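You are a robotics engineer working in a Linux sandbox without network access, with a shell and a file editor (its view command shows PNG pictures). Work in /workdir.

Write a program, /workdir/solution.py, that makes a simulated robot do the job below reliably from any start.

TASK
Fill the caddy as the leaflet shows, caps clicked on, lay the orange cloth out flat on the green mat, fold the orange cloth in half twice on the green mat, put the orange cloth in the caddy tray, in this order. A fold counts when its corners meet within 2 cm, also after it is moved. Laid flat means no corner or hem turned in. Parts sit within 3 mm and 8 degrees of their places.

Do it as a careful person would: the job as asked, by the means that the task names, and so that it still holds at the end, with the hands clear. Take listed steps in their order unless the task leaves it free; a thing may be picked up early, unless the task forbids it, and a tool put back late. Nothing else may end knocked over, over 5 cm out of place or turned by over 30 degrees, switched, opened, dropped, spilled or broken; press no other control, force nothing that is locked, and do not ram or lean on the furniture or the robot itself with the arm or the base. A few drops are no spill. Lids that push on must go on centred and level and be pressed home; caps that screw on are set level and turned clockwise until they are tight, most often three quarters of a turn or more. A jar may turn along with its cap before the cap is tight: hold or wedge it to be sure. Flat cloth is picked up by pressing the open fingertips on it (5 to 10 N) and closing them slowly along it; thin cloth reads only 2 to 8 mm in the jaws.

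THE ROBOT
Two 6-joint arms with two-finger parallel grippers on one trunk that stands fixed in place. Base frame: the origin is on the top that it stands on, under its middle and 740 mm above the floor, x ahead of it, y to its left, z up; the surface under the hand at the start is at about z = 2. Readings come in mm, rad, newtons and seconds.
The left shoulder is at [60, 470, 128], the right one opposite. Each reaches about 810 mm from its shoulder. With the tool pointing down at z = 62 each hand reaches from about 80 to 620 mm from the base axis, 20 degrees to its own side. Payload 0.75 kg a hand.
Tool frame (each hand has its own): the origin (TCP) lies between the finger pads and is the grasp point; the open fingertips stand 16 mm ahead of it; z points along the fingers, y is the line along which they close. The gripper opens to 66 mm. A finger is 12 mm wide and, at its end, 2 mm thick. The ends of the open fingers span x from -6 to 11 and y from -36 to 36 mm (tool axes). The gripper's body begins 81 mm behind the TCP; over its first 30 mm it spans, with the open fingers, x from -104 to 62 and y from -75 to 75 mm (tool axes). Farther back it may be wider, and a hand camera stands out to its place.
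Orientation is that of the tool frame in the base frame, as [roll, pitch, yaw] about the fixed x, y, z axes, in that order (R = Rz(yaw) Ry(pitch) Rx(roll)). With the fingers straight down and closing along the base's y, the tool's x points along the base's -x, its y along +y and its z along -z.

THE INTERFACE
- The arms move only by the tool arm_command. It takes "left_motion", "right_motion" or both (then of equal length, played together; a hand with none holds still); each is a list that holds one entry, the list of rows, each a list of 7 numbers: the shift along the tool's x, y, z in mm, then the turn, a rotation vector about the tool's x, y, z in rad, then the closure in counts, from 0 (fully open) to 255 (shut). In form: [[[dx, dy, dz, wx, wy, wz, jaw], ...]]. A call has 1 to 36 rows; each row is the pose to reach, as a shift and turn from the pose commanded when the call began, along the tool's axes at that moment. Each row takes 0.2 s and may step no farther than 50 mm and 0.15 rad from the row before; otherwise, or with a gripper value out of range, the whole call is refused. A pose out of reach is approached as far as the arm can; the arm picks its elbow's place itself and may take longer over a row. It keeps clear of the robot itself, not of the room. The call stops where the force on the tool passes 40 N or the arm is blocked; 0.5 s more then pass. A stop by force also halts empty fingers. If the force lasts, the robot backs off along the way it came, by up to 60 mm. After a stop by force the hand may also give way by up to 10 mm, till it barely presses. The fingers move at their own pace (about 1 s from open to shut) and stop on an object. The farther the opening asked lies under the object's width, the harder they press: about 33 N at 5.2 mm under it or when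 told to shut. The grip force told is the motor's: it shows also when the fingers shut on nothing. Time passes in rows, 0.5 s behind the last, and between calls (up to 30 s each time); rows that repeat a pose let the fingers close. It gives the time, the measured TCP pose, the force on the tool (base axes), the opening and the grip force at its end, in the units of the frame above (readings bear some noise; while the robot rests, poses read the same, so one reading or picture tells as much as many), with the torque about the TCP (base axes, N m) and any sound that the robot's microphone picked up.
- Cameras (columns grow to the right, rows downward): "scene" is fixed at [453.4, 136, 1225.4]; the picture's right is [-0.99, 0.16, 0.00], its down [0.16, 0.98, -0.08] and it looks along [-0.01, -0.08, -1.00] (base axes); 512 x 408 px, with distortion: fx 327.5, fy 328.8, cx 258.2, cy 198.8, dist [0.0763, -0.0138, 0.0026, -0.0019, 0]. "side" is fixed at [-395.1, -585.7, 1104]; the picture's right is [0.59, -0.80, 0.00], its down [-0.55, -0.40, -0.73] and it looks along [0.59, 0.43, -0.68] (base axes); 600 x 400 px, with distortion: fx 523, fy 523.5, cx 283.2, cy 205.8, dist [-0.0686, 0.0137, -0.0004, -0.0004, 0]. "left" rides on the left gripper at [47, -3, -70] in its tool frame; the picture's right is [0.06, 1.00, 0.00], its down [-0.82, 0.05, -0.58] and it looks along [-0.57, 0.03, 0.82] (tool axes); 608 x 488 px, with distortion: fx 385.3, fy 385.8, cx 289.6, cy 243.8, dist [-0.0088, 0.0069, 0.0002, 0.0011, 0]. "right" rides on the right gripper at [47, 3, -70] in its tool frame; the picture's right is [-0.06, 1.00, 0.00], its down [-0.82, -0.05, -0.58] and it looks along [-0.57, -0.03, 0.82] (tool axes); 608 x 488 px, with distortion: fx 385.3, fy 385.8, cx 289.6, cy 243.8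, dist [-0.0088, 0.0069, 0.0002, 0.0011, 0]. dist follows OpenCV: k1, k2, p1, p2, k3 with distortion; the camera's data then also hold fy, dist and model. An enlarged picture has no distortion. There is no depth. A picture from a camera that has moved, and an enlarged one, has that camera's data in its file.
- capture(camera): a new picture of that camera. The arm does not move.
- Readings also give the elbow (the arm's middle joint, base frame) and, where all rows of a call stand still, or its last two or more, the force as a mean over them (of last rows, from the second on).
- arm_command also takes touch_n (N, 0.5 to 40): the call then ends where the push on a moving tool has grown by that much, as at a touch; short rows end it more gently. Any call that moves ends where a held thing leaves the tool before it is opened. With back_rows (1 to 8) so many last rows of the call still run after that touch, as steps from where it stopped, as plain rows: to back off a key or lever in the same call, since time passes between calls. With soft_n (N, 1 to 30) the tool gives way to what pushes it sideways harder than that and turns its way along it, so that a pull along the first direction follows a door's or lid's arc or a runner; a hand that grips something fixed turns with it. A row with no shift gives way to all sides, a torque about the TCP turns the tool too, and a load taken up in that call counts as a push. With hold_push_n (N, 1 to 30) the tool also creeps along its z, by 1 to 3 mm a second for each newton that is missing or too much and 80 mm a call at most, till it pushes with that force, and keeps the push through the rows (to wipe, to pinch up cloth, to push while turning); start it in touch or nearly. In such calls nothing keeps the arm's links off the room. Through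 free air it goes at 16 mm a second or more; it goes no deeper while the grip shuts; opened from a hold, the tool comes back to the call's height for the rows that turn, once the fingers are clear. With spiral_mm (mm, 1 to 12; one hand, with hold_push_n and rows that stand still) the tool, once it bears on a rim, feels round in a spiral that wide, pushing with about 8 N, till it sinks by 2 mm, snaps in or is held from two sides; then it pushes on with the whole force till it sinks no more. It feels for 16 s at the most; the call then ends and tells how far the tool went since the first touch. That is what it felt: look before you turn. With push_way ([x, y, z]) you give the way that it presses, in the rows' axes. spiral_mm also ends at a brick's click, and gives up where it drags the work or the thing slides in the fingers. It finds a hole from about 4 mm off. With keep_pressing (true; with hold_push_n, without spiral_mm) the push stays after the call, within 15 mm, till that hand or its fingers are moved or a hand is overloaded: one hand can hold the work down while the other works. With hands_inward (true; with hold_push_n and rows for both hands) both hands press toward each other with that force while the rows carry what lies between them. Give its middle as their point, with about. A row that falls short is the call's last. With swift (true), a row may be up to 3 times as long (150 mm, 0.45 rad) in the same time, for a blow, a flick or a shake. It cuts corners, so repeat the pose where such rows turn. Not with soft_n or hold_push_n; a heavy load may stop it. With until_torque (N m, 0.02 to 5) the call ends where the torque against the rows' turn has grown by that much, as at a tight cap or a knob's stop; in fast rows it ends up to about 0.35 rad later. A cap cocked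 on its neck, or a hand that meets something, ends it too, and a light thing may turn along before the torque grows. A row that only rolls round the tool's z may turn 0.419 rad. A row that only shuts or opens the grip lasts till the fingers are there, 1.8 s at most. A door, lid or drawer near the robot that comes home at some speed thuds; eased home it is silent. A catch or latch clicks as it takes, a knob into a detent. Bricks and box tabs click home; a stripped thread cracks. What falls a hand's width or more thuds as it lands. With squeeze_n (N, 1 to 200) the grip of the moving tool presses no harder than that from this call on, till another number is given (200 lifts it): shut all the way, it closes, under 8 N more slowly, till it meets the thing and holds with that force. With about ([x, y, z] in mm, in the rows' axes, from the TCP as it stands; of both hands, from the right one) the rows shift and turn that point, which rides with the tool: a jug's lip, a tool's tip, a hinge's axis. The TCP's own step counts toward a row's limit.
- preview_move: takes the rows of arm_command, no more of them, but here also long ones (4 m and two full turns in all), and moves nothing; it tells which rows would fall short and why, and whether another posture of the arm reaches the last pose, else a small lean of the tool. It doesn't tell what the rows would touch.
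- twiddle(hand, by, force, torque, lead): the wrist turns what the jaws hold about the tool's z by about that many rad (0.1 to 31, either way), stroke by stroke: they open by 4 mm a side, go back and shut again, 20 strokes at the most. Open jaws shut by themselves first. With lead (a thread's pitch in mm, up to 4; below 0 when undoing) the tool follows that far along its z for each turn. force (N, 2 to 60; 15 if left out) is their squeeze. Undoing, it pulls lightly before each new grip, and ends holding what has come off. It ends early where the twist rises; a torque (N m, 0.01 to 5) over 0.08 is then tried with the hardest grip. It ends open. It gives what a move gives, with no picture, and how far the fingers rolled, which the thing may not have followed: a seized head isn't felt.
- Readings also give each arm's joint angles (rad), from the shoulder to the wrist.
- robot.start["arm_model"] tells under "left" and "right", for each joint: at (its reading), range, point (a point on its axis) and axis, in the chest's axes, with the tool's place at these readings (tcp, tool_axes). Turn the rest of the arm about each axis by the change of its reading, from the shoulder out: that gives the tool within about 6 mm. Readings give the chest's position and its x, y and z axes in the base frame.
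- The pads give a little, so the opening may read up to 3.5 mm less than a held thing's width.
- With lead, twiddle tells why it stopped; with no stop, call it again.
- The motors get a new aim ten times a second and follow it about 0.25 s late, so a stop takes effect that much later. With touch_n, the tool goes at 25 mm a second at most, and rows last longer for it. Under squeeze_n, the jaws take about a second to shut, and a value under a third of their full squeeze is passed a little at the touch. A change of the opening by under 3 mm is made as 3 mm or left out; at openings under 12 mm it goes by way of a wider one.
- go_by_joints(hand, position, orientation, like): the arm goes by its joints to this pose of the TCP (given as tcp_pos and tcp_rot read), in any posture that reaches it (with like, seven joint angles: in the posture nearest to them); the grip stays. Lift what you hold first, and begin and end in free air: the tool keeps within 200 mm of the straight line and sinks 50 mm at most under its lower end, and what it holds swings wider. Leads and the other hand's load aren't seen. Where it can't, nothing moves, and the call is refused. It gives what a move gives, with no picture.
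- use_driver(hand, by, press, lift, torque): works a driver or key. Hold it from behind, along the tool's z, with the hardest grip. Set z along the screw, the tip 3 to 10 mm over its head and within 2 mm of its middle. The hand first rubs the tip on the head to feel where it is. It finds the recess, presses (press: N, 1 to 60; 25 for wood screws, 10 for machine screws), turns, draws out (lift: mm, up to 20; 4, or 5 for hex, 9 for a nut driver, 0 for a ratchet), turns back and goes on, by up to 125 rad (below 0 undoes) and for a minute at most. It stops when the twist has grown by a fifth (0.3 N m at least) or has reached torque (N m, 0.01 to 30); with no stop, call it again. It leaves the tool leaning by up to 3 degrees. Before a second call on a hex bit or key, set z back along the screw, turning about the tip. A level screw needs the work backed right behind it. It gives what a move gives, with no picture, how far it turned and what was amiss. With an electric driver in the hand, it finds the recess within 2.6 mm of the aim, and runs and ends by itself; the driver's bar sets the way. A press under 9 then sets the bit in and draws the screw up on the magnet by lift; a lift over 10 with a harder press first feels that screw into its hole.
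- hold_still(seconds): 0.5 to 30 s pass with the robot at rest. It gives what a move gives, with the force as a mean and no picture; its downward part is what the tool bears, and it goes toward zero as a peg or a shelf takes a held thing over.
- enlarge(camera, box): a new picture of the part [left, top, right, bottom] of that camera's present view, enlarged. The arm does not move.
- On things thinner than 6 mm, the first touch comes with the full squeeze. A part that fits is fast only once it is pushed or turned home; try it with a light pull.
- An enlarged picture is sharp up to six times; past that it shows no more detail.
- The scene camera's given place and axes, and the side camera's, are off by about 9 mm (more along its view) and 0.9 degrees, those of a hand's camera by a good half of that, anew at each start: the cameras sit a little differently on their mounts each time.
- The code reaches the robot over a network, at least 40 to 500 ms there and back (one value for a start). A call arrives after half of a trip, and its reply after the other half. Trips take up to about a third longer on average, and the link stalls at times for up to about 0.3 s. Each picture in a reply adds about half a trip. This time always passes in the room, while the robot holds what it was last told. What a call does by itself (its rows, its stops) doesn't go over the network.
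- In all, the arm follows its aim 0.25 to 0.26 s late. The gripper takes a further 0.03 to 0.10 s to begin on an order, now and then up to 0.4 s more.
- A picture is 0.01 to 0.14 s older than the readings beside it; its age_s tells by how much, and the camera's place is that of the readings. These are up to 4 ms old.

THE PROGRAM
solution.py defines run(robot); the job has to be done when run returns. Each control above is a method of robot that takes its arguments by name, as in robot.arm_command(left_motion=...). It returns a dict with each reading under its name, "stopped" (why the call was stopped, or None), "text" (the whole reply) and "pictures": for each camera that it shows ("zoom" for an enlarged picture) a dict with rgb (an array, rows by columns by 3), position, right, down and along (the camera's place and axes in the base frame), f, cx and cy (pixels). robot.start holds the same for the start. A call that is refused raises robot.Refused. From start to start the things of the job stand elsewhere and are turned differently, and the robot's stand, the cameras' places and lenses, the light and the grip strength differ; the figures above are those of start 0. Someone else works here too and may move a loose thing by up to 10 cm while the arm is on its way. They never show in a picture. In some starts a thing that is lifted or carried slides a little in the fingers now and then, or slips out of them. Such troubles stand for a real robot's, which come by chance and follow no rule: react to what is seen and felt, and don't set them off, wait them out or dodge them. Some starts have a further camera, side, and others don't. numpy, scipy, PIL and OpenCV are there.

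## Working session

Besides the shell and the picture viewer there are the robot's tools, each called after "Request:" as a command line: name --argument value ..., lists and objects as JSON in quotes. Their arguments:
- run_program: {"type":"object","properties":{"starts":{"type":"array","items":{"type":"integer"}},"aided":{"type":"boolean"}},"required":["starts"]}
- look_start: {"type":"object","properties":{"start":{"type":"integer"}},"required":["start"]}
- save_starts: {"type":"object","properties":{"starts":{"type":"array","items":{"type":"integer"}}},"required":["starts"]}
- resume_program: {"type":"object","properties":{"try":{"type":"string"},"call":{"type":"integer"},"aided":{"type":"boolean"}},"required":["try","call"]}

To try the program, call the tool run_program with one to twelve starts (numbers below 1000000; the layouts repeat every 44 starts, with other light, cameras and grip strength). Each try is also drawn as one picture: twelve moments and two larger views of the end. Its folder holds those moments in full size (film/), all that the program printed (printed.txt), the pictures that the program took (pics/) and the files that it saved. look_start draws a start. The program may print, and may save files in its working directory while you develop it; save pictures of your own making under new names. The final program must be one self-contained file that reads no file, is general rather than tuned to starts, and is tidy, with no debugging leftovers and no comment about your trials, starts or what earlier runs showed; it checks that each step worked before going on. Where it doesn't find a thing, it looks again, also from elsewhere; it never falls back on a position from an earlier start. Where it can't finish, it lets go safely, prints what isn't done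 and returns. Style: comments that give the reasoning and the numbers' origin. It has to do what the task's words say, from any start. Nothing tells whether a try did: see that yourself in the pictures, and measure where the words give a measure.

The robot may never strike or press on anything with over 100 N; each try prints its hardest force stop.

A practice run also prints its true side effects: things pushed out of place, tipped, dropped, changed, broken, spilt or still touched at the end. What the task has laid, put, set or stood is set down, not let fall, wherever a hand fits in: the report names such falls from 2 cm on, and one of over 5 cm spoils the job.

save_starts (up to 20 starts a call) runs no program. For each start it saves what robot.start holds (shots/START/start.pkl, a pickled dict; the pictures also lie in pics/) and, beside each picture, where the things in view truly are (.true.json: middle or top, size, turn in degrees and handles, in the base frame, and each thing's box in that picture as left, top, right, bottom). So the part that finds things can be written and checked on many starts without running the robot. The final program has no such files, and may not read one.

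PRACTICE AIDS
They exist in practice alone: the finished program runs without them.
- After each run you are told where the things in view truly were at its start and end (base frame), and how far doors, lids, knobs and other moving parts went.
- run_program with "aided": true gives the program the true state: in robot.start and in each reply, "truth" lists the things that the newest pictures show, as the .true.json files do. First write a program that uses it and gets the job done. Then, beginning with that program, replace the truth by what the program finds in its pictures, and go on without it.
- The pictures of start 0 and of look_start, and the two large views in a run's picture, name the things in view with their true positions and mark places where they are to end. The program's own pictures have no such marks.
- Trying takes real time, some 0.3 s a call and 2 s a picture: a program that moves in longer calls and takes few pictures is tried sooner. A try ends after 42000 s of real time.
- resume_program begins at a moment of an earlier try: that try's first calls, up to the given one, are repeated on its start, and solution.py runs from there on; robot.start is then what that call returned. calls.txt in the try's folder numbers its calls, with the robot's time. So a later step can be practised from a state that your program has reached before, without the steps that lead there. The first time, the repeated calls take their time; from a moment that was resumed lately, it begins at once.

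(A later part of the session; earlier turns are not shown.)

```bash
cd /workdir && ls && wc -l src/*.py
```

```text
an1.py
base.py
cache_o.pkl
cal.pkl
cal2.pkl
cl.py
col.py
cz.py
dry.py
dry2.py
dry3.py
dry4.py
dry5.py
e1.py
e2.py
e3.py
ed.py
f_cloth_old.py
f_cloth_v2.py
fit0.py
fit1.py
fit2.py
fit3.py
fit4.py
fit5.py
fit6.py
fl.py
g_fold_v2.py
kl.py
last.sh
lay.py
lay2.py
lay3.py
mk.sh
mont.py
off.py
pics
plan.py
pq.py
pr2.py
prof.py
ps.py
ps2.py
pv.py
pw.py
reach.py
runs
shots
smoke.py
solution.py
src
start0
summ.py
t1.py
t10.py
t11.py
t12.py
t13.py
t14.py
t2.py
t20.py
t21.py
t22.py
t3.py
t4.py
t5.py
t6.py
t7.py
t8.py
t9.py
tilt.py
tips.py
v
x1.py
x10.py
x11.py
x12.py
x13.py
x14.py
x15.py
x16.py
x17.py
x18.py
x19.py
x2.py
x20.py
x21.py
x3.py
x30.py
x31.py
x32.py
x4.py
x5.py
x5lib.py
x6.py
x7.py
x8.py
x9.py
   300 src/a_core.py
   334 src/b_sight.py
   275 src/c_rig.py
   315 src/d_parts.py
    76 src/dev.py
    20 src/devc.py
    20 src/devk.py
   444 src/e_caddy.py
   536 src/f_cloth.py
   236 src/g_fold.py
  2556 total
```

```bash
cd /workdir && cat src/f_cloth.py
```

```text
# ---------------------------------------------------------------------------
# The cloth's outline on the table.
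# ---------------------------------------------------------------------------

CLOTH_SIDE, CLOTH_TOP = 276.0, 3.0


def largest(mask):
    count, labels, stats, _ = cv2.connectedComponentsWithStats(mask.astype(np.uint8))
    return labels == 1 + np.argmax(stats[1:, cv2.CC_STAT_AREA]) if count > 1 else mask


def cloth_and_table(rgb):
    """Where a picture shows the cloth, and where it shows the bare mat, table or caddy."""
    smooth = cv2.GaussianBlur(rgb.astype(np.float32), (0, 0), 0.7)
    cloth = grown(orange(rgb), 1) & (smooth[..., 0] > 1.12 * smooth[..., 1])
    cloth = binary_fill_holes(cv2.morphologyEx(cloth.astype(np.uint8), cv2.MORPH_OPEN, np.ones((2, 2))))
    return cloth, grown(green(rgb) | blue(rgb), 2) & ~cloth & ~grown(robot_mask(rgb), 3)


class Vertex:
    """A point where the outline turns outward.

    A free corner of the cloth is sharp and square, with straight hems; where a fold or a crumple
    makes the vertex, it seldom is all three.  `belief` tells from 0 to 1 how much it looks free.
    """

    def __init__(self, rim, place):
        nearest = np.argmin(length(rim - place))
        bend, middles, self.hems = min((self.sides(rim, nearest + k) for k in range(-8, 9, 2)), key=lambda s: s[0])
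        steps = np.linalg.lstsq(self.hems.T * [1, -1], middles[1] - middles[0], rcond=None)[0]
        blunt = length(rim - middles[0] - steps[0] * self.hems[0]).min()
        skew = np.arcsin(np.clip(self.hems[0] @ self.hems[1], -1, 1))
        self.flaw = length([bend / 3, skew / 0.17, blunt / 3.5])
        self.place, self.belief, self.pinched = place, 1 / (1 + (self.flaw / 1.5) ** 4), False
        self.outward = unit(place - rim[(nearest + np.arange(-40, 41)) % len(rim)].mean(0))

    @staticmethod
    def sides(rim, index):
        """Lines along the rim from 5 to 32 mm on either side, and how far the rim strays from them."""
        points = rim[(index + np.outer([1, -1], np.arange(5, 32))) % len(rim)]
        middles, ways = points.mean(1), unit(points[:, 14:].mean(1) - points[:, :13].mean(1))
        return np.abs(np.cross(points - middles[:, None], ways[:, None])[..., 2]).max(1).sum(), middles, ways


class Outline:
    """The cloth's footprint, from pictures taken from several sides, in cells of 1 mm."""

    def __init__(self, cameras, around, half=330, z=CLOTH_TOP):
        self.cameras, self.origin = cameras, at_height(np.round(around) - half, z)
        size = (2 * half + 1,) * 2
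        points = self.origin + np.stack([*np.indices(size), np.zeros(size)], -1)
        self.covered, self.bare = [], []
        for camera in cameras:
            pixels = camera.project(points)
            for views, mask in zip((self.covered, self.bare), cloth_and_table(camera.rgb)):
                views.append(sample(np.pad(mask, 1).astype(np.float32), pixels + 1) > 0.5)
        # What stands high seems to lie farther off, so only what no picture shows bare is counted.
        bare = np.any(self.bare, 0)
        self.mask = largest(np.any(self.covered, 0) & ~bare & (points[..., 0] < 620))
        self.area = self.mask.sum()
        self.found = self.area > 400
        if self.found:
            self.middle = points[self.mask].mean(0)
            self.inside = distance_transform_edt(self.mask) - distance_transform_edt(~self.mask)
            contour = max(cv2.findContours(self.mask.astype(np.uint8), cv2.RETR_EXTERNAL, cv2.CHAIN_APPROX_NONE)[0], key=len)
            # So much of the rim has no bare table beside it: a finger or the picture's border cuts it.
            self.hidden = (~grown(bare, 4)[contour[:, 0, 1], contour[:, 0, 0]]).sum()
            rim = gaussian_filter1d(self.world(contour), 1.0, axis=0, mode="wrap")
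            run = np.r_[0, np.cumsum(length(np.diff(rim, axis=0)))]
            self.rim = np.stack([np.interp(np.arange(run[-1]), run, rim[:, k]) for k in range(3)], -1)
            self.hull = self.world(cv2.approxPolyDP(cv2.convexHull(contour), 5.0, True))

    def world(self, contour):
        return self.origin + np.c_[contour[:, 0, ::-1], np.zeros(len(contour))]

    def depth(self, points):
        """How far these points lie inside the footprint."""
        return sample(self.inside, (np.asarray(points) - self.origin)[..., 1::-1])

    def box(self, along):
        """The smallest rectangle around the footprint: its axes, the first one nearest to `along`, and its size."""
        angle = np.radians(cv2.minAreaRect(self.rim[:, :2].astype(np.float32))[2])
        axes = turn(Z * (bearing(along) + wrap(4 * (angle - bearing(along))) / 4))
        return axes, np.ptp(self.rim @ axes[:, :2], axis=0)

    def corners(self, along):
        """The outermost points, seen along that way: far left, far right, near right, near left."""
        axes = self.box(along)[0]
        return np.array([self.farthest(axes @ way) for way in ([1, 1, 0], [1, -1, 0], [-1, -1, 0], [-1, 1, 0])])

    def farthest(self, way):
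        return self.rim[np.argmax(self.rim @ way)]

    def edge(self, point, inward, within=30):
        """Where a line that comes in this way meets the cloth, near this point."""
        line = point + np.arange(-within, within, 0.5)[:, None] * inward
        inside = self.depth(line) > 0 if self.found else [True]
        if inside[0] or not np.any(inside):
            raise Setback("the cloth is not where it was")
        return line[np.argmax(inside)]

    def pinch_near(self, vertex, along, width, inset):
        """The spot nearest to a vertex where both fingertips, `width` apart, stand so far inside."""
        offsets = np.stack([*np.indices((61, 61)) * 2.0 - 60, np.zeros((61, 61))], -1).reshape(-1, 3)
        feet = np.array([a * width / 2 * along + b * 5 * np.cross(Z, along) for a in (-1, 1) for b in (-1, 1)])
        shortfall = np.maximum(0, inset - self.depth(vertex + offsets[:, None] + feet)).mean(1)
        return vertex + offsets[np.argmin(length(offsets) + 8 * shortfall)]


# ---------------------------------------------------------------------------
# Hands on the cloth.  A spot is where a hand's fingertips are, with the tool's axes.
# ---------------------------------------------------------------------------

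PINCH_WIDTH = 36.0
DRAG_LAG = 6.0  # how far a pressed hand trails its command
HELD = 0.7  # the jaws read 2 mm or more on cloth, and 0 on nothing
HAND = np.vstack([HAND_BODY, finger_points(PINCH_WIDTH)])


def tip_of(arm):
    return arm.pose[0] + arm.pose[1] @ TIP


def drawn_back(spot, distance):
    return tip_pose(spot[0] - distance * spot[1][:, 2], spot[1])


def apart(*poses):
    """Whether the two hands have room beside each other in these poses."""
    left, right = (place + HAND @ axes.T for place, axes in poses)
    return length(poses[0][0] - poses[1][0]) > 330 or cKDTree(left).query(right)[0].min() > 18


class ClothHands:
    def __init__(self, rig):
        self.rig, self.mat = rig, rig.mat

    def note(self, *a):
        pass

    def gap(self, pose):
        """The room between a hand and the furniture, the caddy, and the parts that stand in its wells."""
        points = pose[0] + HAND @ pose[1].T
        own = self.rig.caddy.own(points)
        boxes = ((np.r_[-CADDY_HALF, 0], np.r_[CADDY_HALF, CADDY_TOP]), ((86, -82, 0), (106, 0, 84)), ((76, -6, 0), (116, 34, 51)),
                 ((80, 52, 0), (112, 84, 99)))
        return min(room_gap(self.mat, points), *(box_gap(own, *box).min() for box in boxes))

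    def hand_at(self, arm, tip, yaw, grounded=False):
        """The pose with the fingertips at `tip`, leaning as little as reach and room ask; None if there is none.

        On the table the hand leans only about the line of its fingertips, so that both touch.
        """
        own = arm.heading(tip)
        for lean in np.arange(0, 0.61 if grounded else 1.01, 0.05):
            axes = tool_axes(yaw, lean * np.sign(np.cos(yaw - own))) if grounded else tool_axes(own, lean, own - yaw)
            if arm.reaches(tip_pose(tip, axes), 0.7) and self.gap(tip_pose(tip, axes)) > 7:
                return tip_pose(tip, axes)
        return None

    def eased(self, arm, tip, axes):
        """The pose with the fingertips at `tip`, leant away from the shoulder where the reach asks for it."""
        poses = [tip_pose(tip, turn(np.cross(level(arm.heading(tip)), Z) * lean) @ axes) for lean in np.arange(0, 0.71, 0.05)]
        return next((pose for pose in poses if arm.reaches(pose, 0.7)), poses[-1])

    def facing(self, arm, tip, axes):
        """A pose 100 mm from the spot, with that in the camera's view."""
        poses = [drawn_back((tip, turn(np.cross(level(arm.heading(tip)), Z) * lean) @ axes), 100) for lean in np.arange(0, 0.71, 0.05)]
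        return next((pose for pose in poses if arm.reaches(pose, 0.7)), poses[-1])

    def look(self, around):
        """The cloth's outline, seen by both hands from above, and by turned hands too if fingers hide a part."""
        rig, cameras = self.rig, []
        for spin in (0, 0.7, -0.7):
            views = {}
            for arm in rig.arms:
                poses = (rig.view_of(arm, around, 0, lean, spin, 470, 0.15) for lean in np.arange(0.0, 0.9, 0.1))
                views[arm] = next((pose for pose in poses if arm.reaches(pose, 0.6)), rig.home(arm))
            rig.swing(views, jaws={arm: 0 for arm in rig.arms})
            cameras += [rig.look(arm) for arm in rig.arms]
            outline = Outline(cameras, around)
            if not outline.found or outline.hidden < 8:
                break
        return outline

    def find(self, around):
        """Looks for the cloth there, and then all over the table."""
        for place in [around] + [self.mat.world([x, y, 0]) for x, y in ((0, -330), (0, 0), (-120, -200), (-50, 250))]:
            outline = self.look(place)
            if outline.found and length(outline.middle - place) > 120:
                outline = self.look(outline.middle)
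            if outline.area > 6000:
                return outline
        raise Trouble("the cloth was not found")

    def hover(self, poses):
        """Brings these hands to their poses, and any other one out of their way."""
        rig = self.rig
        if len(poses) == 1:
            rig.swing({arm: poses.get(arm) or rig.home(arm) for arm in rig.arms})
            return
        # The hands turn while they are well apart, and then come in straight.
        wide = {}
        for arm, (place, axes) in poses.items():
            options = [(place + share * unit(rig.home(arm)[0] - place), axes) for share in (90, 60, 30)]
            wide[arm] = next((pose for pose in options if arm.reaches(pose) and self.gap(pose) > 7), poses[arm])
        rig.swing({arm: rig.home(arm) for arm in rig.arms})
        rig.swing(wide)
        rig.move({arm: [pose] for arm, pose in poses.items()})

    def pressing(self, arms, force):
        """Options for a call that presses straight down.  Two hands can only press along their fingers."""
        return dict(hold_push_n=force, **({"push_way": (arms[0].aim[1].T @ -Z).tolist()} if len(arms) == 1 else {}))

    def touch(self, spots, width, force):
        """Sets the fingertips on the cloth, so far apart."""
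        rig, arms = self.rig, list(spots)
        rig.move({arm: [tip_pose(tip + 30 * Z, axes)] for arm, (tip, axes) in spots.items()},
                 jaws={arm: jaw_for(width) for arm in arms})
        rig.settle(arms, 1.5, 2)
        rig.move({arm: [tip_pose(tip + 4 * Z, axes)] for arm, (tip, axes) in spots.items()}, speed=60, free=False)
        rig.stay({arm: arm.jaw for arm in arms}, rows=3, **self.pressing(arms, force))

    def slide(self, orders, force, lag=DRAG_LAG):
        """Each hand shifts along the table in step with its slowly working fingers; orders are (shift, jaw)."""
        rows = {}
        for arm, (shift, jaw) in orders.items():
            before, arm.jaw = jaw_for(arm.width), jaw
            shares = (jaw_steps(arm, 6) - before) / (jaw - before) if abs(jaw - before) > 20 else np.linspace(0, 1, 7)[1:]
            ahead = lag * shift / max(length(shift), 1)
            rows[arm] = [tuple((place + ahead + share * shift, axes) for place, axes in (arm.reading, arm.aim)) for share in shares]
        self.rig.send(rows, gradually=True, **(self.pressing(list(orders), force) if force else {}))
        for arm in orders:
            arm.goal, arm.target = arm.q, None

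    def pinch(self, spots, width):
        """Gathers a ridge between the pressed fingertips; returns the hands that missed."""
        self.touch(spots, width, 7)
        self.slide({arm: (0 * Z, SHUT) for arm in spots}, 7)
        self.note("pinch")
        return [arm for arm in spots if arm.width < HELD]

    def lift(self, arms, height):
        for arm in arms:
            arm.target = None
        self.rig.move({arm: [self.eased(arm, tip_of(arm) + height * Z, arm.pose[1])] for arm in arms}, speed=120, free=False)
        for arm in arms:
            self.rig.fix_aim(arm)

    def let_go(self):
        """Sets down what a hand still holds of the cloth, and takes both hands away."""
        rig = self.rig
        holding = [arm for arm in rig.arms if arm.jaw == SHUT and arm.width > HELD and tip_of(arm)[2] > 30]
        if holding:
            paths = {}
            for arm in holding:
                # It is put down where it hangs if that is over the mat, or else at the mat's nearest part.
                place = self.mat.world(np.clip(self.mat.own(tip_of(arm)), (-140, -200, 0), (110, 120, 0)))
                paths[arm] = [self.eased(arm, at_height(place, z), arm.pose[1]) for z in (max(tip_of(arm)[2], 60), 25)]
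                arm.target = None
            rig.move(paths, speed=120, free=False)
        rig.stay({arm: jaw_for(max(arm.width, 30)) for arm in rig.arms}, rows=2)
        rig.go_home(rig.arms)


# ---------------------------------------------------------------------------
# Laying the cloth out flat.
#
# Hung from anywhere, a cloth has a corner lowest.  So a heap is trailed out by one hand, which
# bares a corner.  Then both hands lift the two likeliest corners, draw them apart and lay the cloth
# down again, until they have had two neighbours.  The last wrinkles are wiped out.
# ---------------------------------------------------------------------------

class Pinch:
    """One fingertip stays at `anchor`, and the other comes to it from `anchor + PINCH_WIDTH * out`."""

    def __init__(self, hands, arm, anchor, out, yaw, vertex):
        self.hands, self.arm, self.anchor, self.out, self.yaw, self.vertex = hands, arm, anchor, out, yaw, vertex

    def moved(self, anchor, angle=0.0):
        return Pinch(self.hands, self.arm, anchor, turn(Z * angle) @ self.out, self.yaw + angle, self.vertex)

    def open_pose(self, height=0.0, grounded=True):
        return self.hands.hand_at(self.arm, self.anchor + self.out * PINCH_WIDTH / 2 + Z * height, self.yaw, grounded)

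    def pose(self, height=0.0, grounded=False):
< truncated 44 characters >self.anchor + Z * height, self.yaw, grounded)


def needed(pose):
    if not pose:
        raise Setback("a hand has no room there")
    return pose


class Flattening(ClothHands):
    def __init__(self, rig):
        super().__init__(rig)
        # The cloth is laid toward the robot, and as near to its middle line as the mat allows.
        self.spot = self.mat.world([-20, min(-55 - self.mat.place[1], 58), CLOTH_TOP])
        self.along, self.left_way = self.mat.axes[:, 0], self.mat.axes[:, 1]
        # The pinches last let go of, the way that they led the cloth, and vertices tried in vain since.
        self.released, self.led, self.tried = [], None, []

    def plan_pinch(self, arm, outline, vertex, out, angle=0.0):
        """The fingers close along `out`, or as near to that as there is room.

        Of the two yaws that do so, the hand takes the one that suits a later turn by `angle`.
        """
        own = arm.heading(vertex.place) - angle / 2
        for twist in (0, 0.25, -0.25, 0.5, -0.5, 0.75, -0.75):
            along = turn(Z * twist) @ out
            anchor = outline.pinch_near(vertex.place, along, PINCH_WIDTH, 7) - along * PINCH_WIDTH / 2
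            pinch = Pinch(self, arm, anchor, along, own + wrap(2 * (bearing(along) + np.pi / 2 - own)) / 2, vertex)
            if pinch.open_pose(0) and pinch.open_pose(110, False) and pinch.pose(0, True) and pinch.pose(40):
                return pinch
        return None

    def take(self, outline, pinches):
        """Each hand pinches up its vertex, after a look from close by; one that misses tries farther in."""
        rig, cameras = self.rig, outline.cameras
        self.hover({p.arm: p.open_pose(110, False) for p in pinches})
        for inset in (7, 11, 16):
            spots = {}
            for p in pinches:
                close = Outline(cameras + [rig.picture(p.arm)], p.vertex.place, 110)
                near = close.rim[length(close.rim - p.vertex.place) < (20 if cameras else 50)] if close.found else []
                if not len(near) or cameras and close.bare[-1][close.inside > -30].mean() < 0.01:
                    raise Setback("the cloth is not where it was")
                middle = close.pinch_near(near[np.argmax(near @ p.vertex.outward)], p.out, PINCH_WIDTH, inset)
                p.anchor = middle - p.out * PINCH_WIDTH / 2
                spots[p.arm] = (middle, needed(p.open_pose())[1])
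            self.touch(spots, PINCH_WIDTH, 6)
            self.slide({p.arm: (-PINCH_WIDTH / 2 * p.out, SHUT) for p in pinches}, 6)
            self.note("shut")
            pinches, cameras = [p for p in pinches if p.arm.width < HELD], []
            if not pinches:
                return
            self.lift([p.arm for p in pinches], 35)
            rig.move({p.arm: [needed(p.open_pose(110, False))] for p in pinches}, jaws={p.arm: 0 for p in pinches})
        raise Setback("the pinch missed the cloth")

    def release(self, pinches, lead):
        """Undoes the pinches: pressed fingers that open spread the ridge between them flat again."""
        arms = [p.arm for p in pinches]
        self.rig.stay({arm: SHUT for arm in arms}, rows=2, **self.pressing(arms, 5))
        self.slide({p.arm: (PINCH_WIDTH / 2 * p.out, jaw_for(PINCH_WIDTH + 3)) for p in pinches}, 5)
        self.note("open")
        self.lift(arms, 110)
        self.released, self.led, self.tried = pinches, lead, []

    def trail_path(self, pinch):
        """Up to where the cloth hangs free, and down at a flat angle; the vertex is turned to lead."""
        end, angle = self.spot + 125 * self.left_way - 20 * X, wrap(bearing(self.left_way) - bearing(pinch.vertex.outward))
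        start = end - 500 * self.left_way
        stages = [(pinch.anchor, 40, 0), ((pinch.anchor + start) / 2, 220, 0.3), (start, 385, 1), (start + 150 * self.left_way, 300, 1),
                  (end - 50 * self.left_way, 20, 1), (end, 8, 1)]
        needed(pinch.moved(end, angle).open_pose(0, False))
        return [needed(pinch.moved(place, angle * share).pose(height)) for place, height, share in stages], pinch.moved(end, angle)

    def trail(self, outline, vertices):
        """The right hand hangs the cloth from one vertex and trails it out across the mat."""
        arm = self.rig.right
        for vertex in sorted(vertices, key=lambda v: -v.belief - length(v.place - outline.middle) / 200):
            angle = wrap(bearing(self.left_way) - bearing(vertex.outward))
            options = [self.plan_pinch(arm, outline, vertex, turn(Z * aside) @ vertex.outward, angle) for aside in (0.79, -0.79, 1.57)]
            for pinch in sorted(filter(None, options), key=lambda p: length(p.anchor + p.out * PINCH_WIDTH / 2 - vertex.place)):
                try:
                    self.trail_path(pinch)
                except Setback:
                    continue
                self.note("trail", outline, [vertex])
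                self.tried.append(vertex.place)
                self.take(outline, [pinch])
                path, end = self.trail_path(pinch)
                self.rig.move({arm: path[:3]}, speed=160, turning=0.9, rest=2, free=False)
                self.rig.move({arm: path[3:]}, speed=170, free=False)
                return self.release([end], self.left_way)
        raise Trouble("the cloth lies out of reach")

    def lay_paths(self, outline, pinches, span):
        """Both hands' paths up to where the cloth hangs, out to `span`, and down to where it lies."""
        line, middle = pinches[0].anchor - pinches[1].anchor, (pinches[0].anchor + pinches[1].anchor) / 2
        angle = wrap(bearing(self.left_way) - bearing(line))
        # The hands lead and the cloth follows them, with the same face up as before.
        lead = self.along * np.sign((middle - outline.middle) @ np.cross(line, Z))
        # They use all the room between the easel and the robot.  The left hand keeps to its place
        # beside the caddy, however far the right one goes out.
        back, ahead = (205, 165) if lead[0] > 0 else (195, 172)
        start, end = (self.spot + distance * lead + 96 * self.left_way for distance in (-back, ahead))

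        def held(left, share, distance):
            places = left, left - distance * turn(Z * angle * share) @ unit(line)
            return [p.moved(place, angle * share) for p, place in zip(pinches, places)]

        stages = []
        for share in np.linspace(0, 1, 5):
            place = middle + (start - length(line) / 2 * self.left_way - middle) * share + turn(Z * angle * share) @ line / 2
            stages.append((held(place, share, length(line)), min(305, 45 + 400 * share)))
        # The hem touches down with the hands at about 250 mm.  A flat descent there keeps it from turning under.
        stages += [(held(place, 1, span), height) for place, height in
                   ((start, 305), (start + 30 * lead, 278), (start + 150 * lead, 205), (end - 55 * lead, 18), (end, 5))]
        poses = [[needed(p.pose(height, height < 10)) for p in pair] for pair, height in stages]
        needed(all(apart(*pair) for pair in poses) and all(p.open_pose() for p in stages[-1][0]))
        return dict(zip(self.rig.arms, map(list, zip(*poses)))), stages[-1][0], lead

    def plan_lay(self, outline, vertices):
        """Pinches at the two vertices most like corners, and best like neighbours, that the hands can manage."""
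        offers = []
        for pair in itertools.permutations(vertices, 2):
            line = pair[0].place - pair[1].place
            angle = wrap(bearing(self.left_way) - bearing(line))
            if 165 < length(line) < 410 and abs(angle) < 1.9:
                aside = (outline.rim - pair[0].place) @ np.cross(Z, unit(line))
                # A corner's hem leads to its neighbour, and little cloth lies beyond the line between them.
                hem = max(v.belief * np.exp(-(1 - (v.hems @ unit(way)).max()) / 0.045) for v, way in zip(pair, (-line, line)))
                offers.append((200 * np.sqrt((pair[0].belief + 0.02) * (pair[1].belief + 0.02)) + 40 * hem
                               - 0.5 * min(aside.max(), -aside.min()) - 0.2 * abs(length(line) - 270) - 15 * abs(angle)
                               - 150 * (pair[0].pinched and pair[1].pinched), pair, unit(line), angle))
        for worth, pair, line, angle in sorted(offers, key=lambda offer: -offer[0])[:8]:
            pinches = [self.plan_pinch(arm, outline, vertex, out, angle)
                       for arm, vertex, out in zip(self.rig.arms, pair, (line, -line))]
            try:
                needed(all(pinches) and apart(*(p.open_pose(110, False) for p in pinches)))
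                self.lay_paths(outline, pinches, max(200, length(pinches[0].anchor - pinches[1].anchor)))
            except Setback:
                continue
            self.note("pair %.0f" % worth, outline, pair)
            return pinches
        return None

    def lay(self, outline, pinches):
        rig = self.rig
        self.tried += [p.vertex.place for p in pinches]
        self.take(outline, pinches)
        asked = length(pinches[0].anchor - pinches[1].anchor)
        paths, ends, lead = self.lay_paths(outline, pinches, asked)
        rig.move({arm: path[:5] for arm, path in paths.items()}, speed=160, turning=0.8, rest=1, free=False)
        # The right hand steps outward until the hands no longer get apart: then the cloth is taut.
        span = first = length(tip_of(rig.left) - tip_of(rig.right))
        while asked < 285:
            asked += 15
            rig.move({rig.right: [self.lay_paths(outline, pinches, asked)[0][rig.right][5]]}, free=False)
            before, span = span, length(tip_of(rig.left) - tip_of(rig.right))
            if span - before < 8:
                break
        self.note("taut %.0f from %.0f asked %.0f F%.0f" % (span, first, asked, rig.right.force[1] - rig.left.force[1]))
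        paths, ends, lead = self.lay_paths(outline, pinches, span + 2)
        rig.move({arm: path[6:] for arm, path in paths.items()}, speed=140, free=False)
        self.note("laid")
        self.release(ends, lead)

    def stroke(self, outline, sign, least):
        """Presses on both far corners (sign 1) or both near ones, and draws them to their places, or beyond.

        That straightens their hem and the sides, and unrolls what is turned under at the other end.
        """
        rig, out = self.rig, sign * self.along
        corners = outline.corners(X)[[0, 1] if sign > 0 else [3, 2]]
        shifts = self.spot + CLOTH_SIDE / 2 * (out + np.outer([1, -1], self.left_way)) - corners
        shifts += out * max(0, least - (shifts @ out).mean())
        # Cloth can only be drawn: what the hands have in common sideways must not outweigh the pull.
        common, pull = shifts.mean(0) @ self.left_way, (shifts @ out).mean()
        shifts -= (common - np.clip(common, -pull / 2, pull / 2)) * self.left_way
        spots = {}
        for arm, corner, shift in zip(rig.arms, corners, shifts):
            for yaw in arm.heading(corner) + np.array(sorted(np.arange(-2.8, 2.81, 0.4), key=abs)):
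                tip = outline.pinch_near(corner, level(yaw + np.pi / 2), 14, 8)
                poses = [self.hand_at(arm, tip + step, yaw, True) for step in (0 * Z, 1.2 * shift, 70 * Z)]
                if all(poses) and max(pose[1][2, 2] for pose in poses) < -0.95:
                    break
            spots[arm] = tip, needed(all(poses) and poses[1])[1]
        self.hover({arm: self.eased(arm, tip + 80 * Z, axes) for arm, (tip, axes) in spots.items()})
        self.touch(spots, 14, 4)
        self.slide({arm: (shift, arm.jaw) for arm, shift in zip(rig.arms, shifts)}, 4)
        self.note("stroked %s" % shifts[:, :2].round().tolist())
        self.lift(rig.arms, 110)

    def vertices(self, outline):
        """The outline's vertices, with what is known of them from the last move."""
        vertices = [Vertex(outline.rim, place) for place in outline.hull]
        if self.led is not None:
            last = min(vertices, key=lambda v: v.place @ self.led)
            last.belief = max(last.belief, 0.7)
        for p in self.released:
            distances = [length(v.place - p.anchor - PINCH_WIDTH * p.out) for v in vertices]
            if min(distances) < 55:
                vertex = vertices[np.argmin(distances)]
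                vertex.belief, vertex.pinched = max(vertex.belief, 0.7 * p.vertex.belief), True
        for vertex in vertices:
            vertex.belief *= 0.3 ** sum(length(vertex.place - place) < 25 for place in self.tried)
        return vertices

    def is_flat(self, outline):
        """Four clean corners in their places on the mat, with straight hems and the whole cloth between them."""
        corners = outline.corners(X)
        sides = length(corners - np.roll(corners, 1, 0))
        flaws = [Vertex(outline.rim, corner).flaw for corner in corners]
        off = np.abs(self.mat.own(corners) - self.mat.own(self.spot))[:, :2] - CLOTH_SIDE / 2
        self.note("square %.3f sides %s flaws %s off %.0f hidden %d" % (outline.area / CLOTH_SIDE ** 2, sides.round(), np.round(flaws, 1), np.abs(off).max(), outline.hidden))
        return (outline.area > 0.955 * CLOTH_SIDE ** 2 and sides.min() > CLOTH_SIDE - 9 and max(flaws) < 1.9
                and np.abs(off).max() < 22 and np.all(np.abs(self.mat.own(corners)[:, :2]) < MAT_HALF))

    def flatten(self, around):
        """Returns the outline of the cloth, flat on the mat."""
        strokes = lays = sign = 0
        self.released, self.led, self.tried = [], None, []
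        for _ in range(self.rounds):
            outline = self.find(around)
            around = outline.middle
            if self.is_flat(outline):
                return outline
            try:
                if outline.area > 0.85 * CLOTH_SIDE ** 2 and length(around - self.spot) < 75 and strokes < 4:
                    # The ends take turns, and the first is the one that has farther to go.
                    sign = -sign if strokes else np.sign((self.spot - around) @ self.along)
                    others = outline.corners(X)[[2, 3] if sign > 0 else [0, 1]]
                    strokes, self.released, self.led = strokes + 1, [], None
                    self.note("smooth", outline)
                    self.stroke(outline, sign, 36 if max(Vertex(outline.rim, c).flaw for c in others) > 1.9 else 8)
                    continue
                vertices = self.vertices(outline)
                pinches = outline.area > 22000 and lays < 6 and self.plan_lay(outline, vertices)
                strokes, lays = 0, lays + 1 if pinches else 0
                if pinches:
                    self.lay(outline, pinches)
                else:
                    self.trail(outline, vertices)
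                around = self.spot
            except Setback as setback:
                self.note("setback %s" % setback)
                self.let_go()
        raise Trouble("the cloth could not be laid flat")
```

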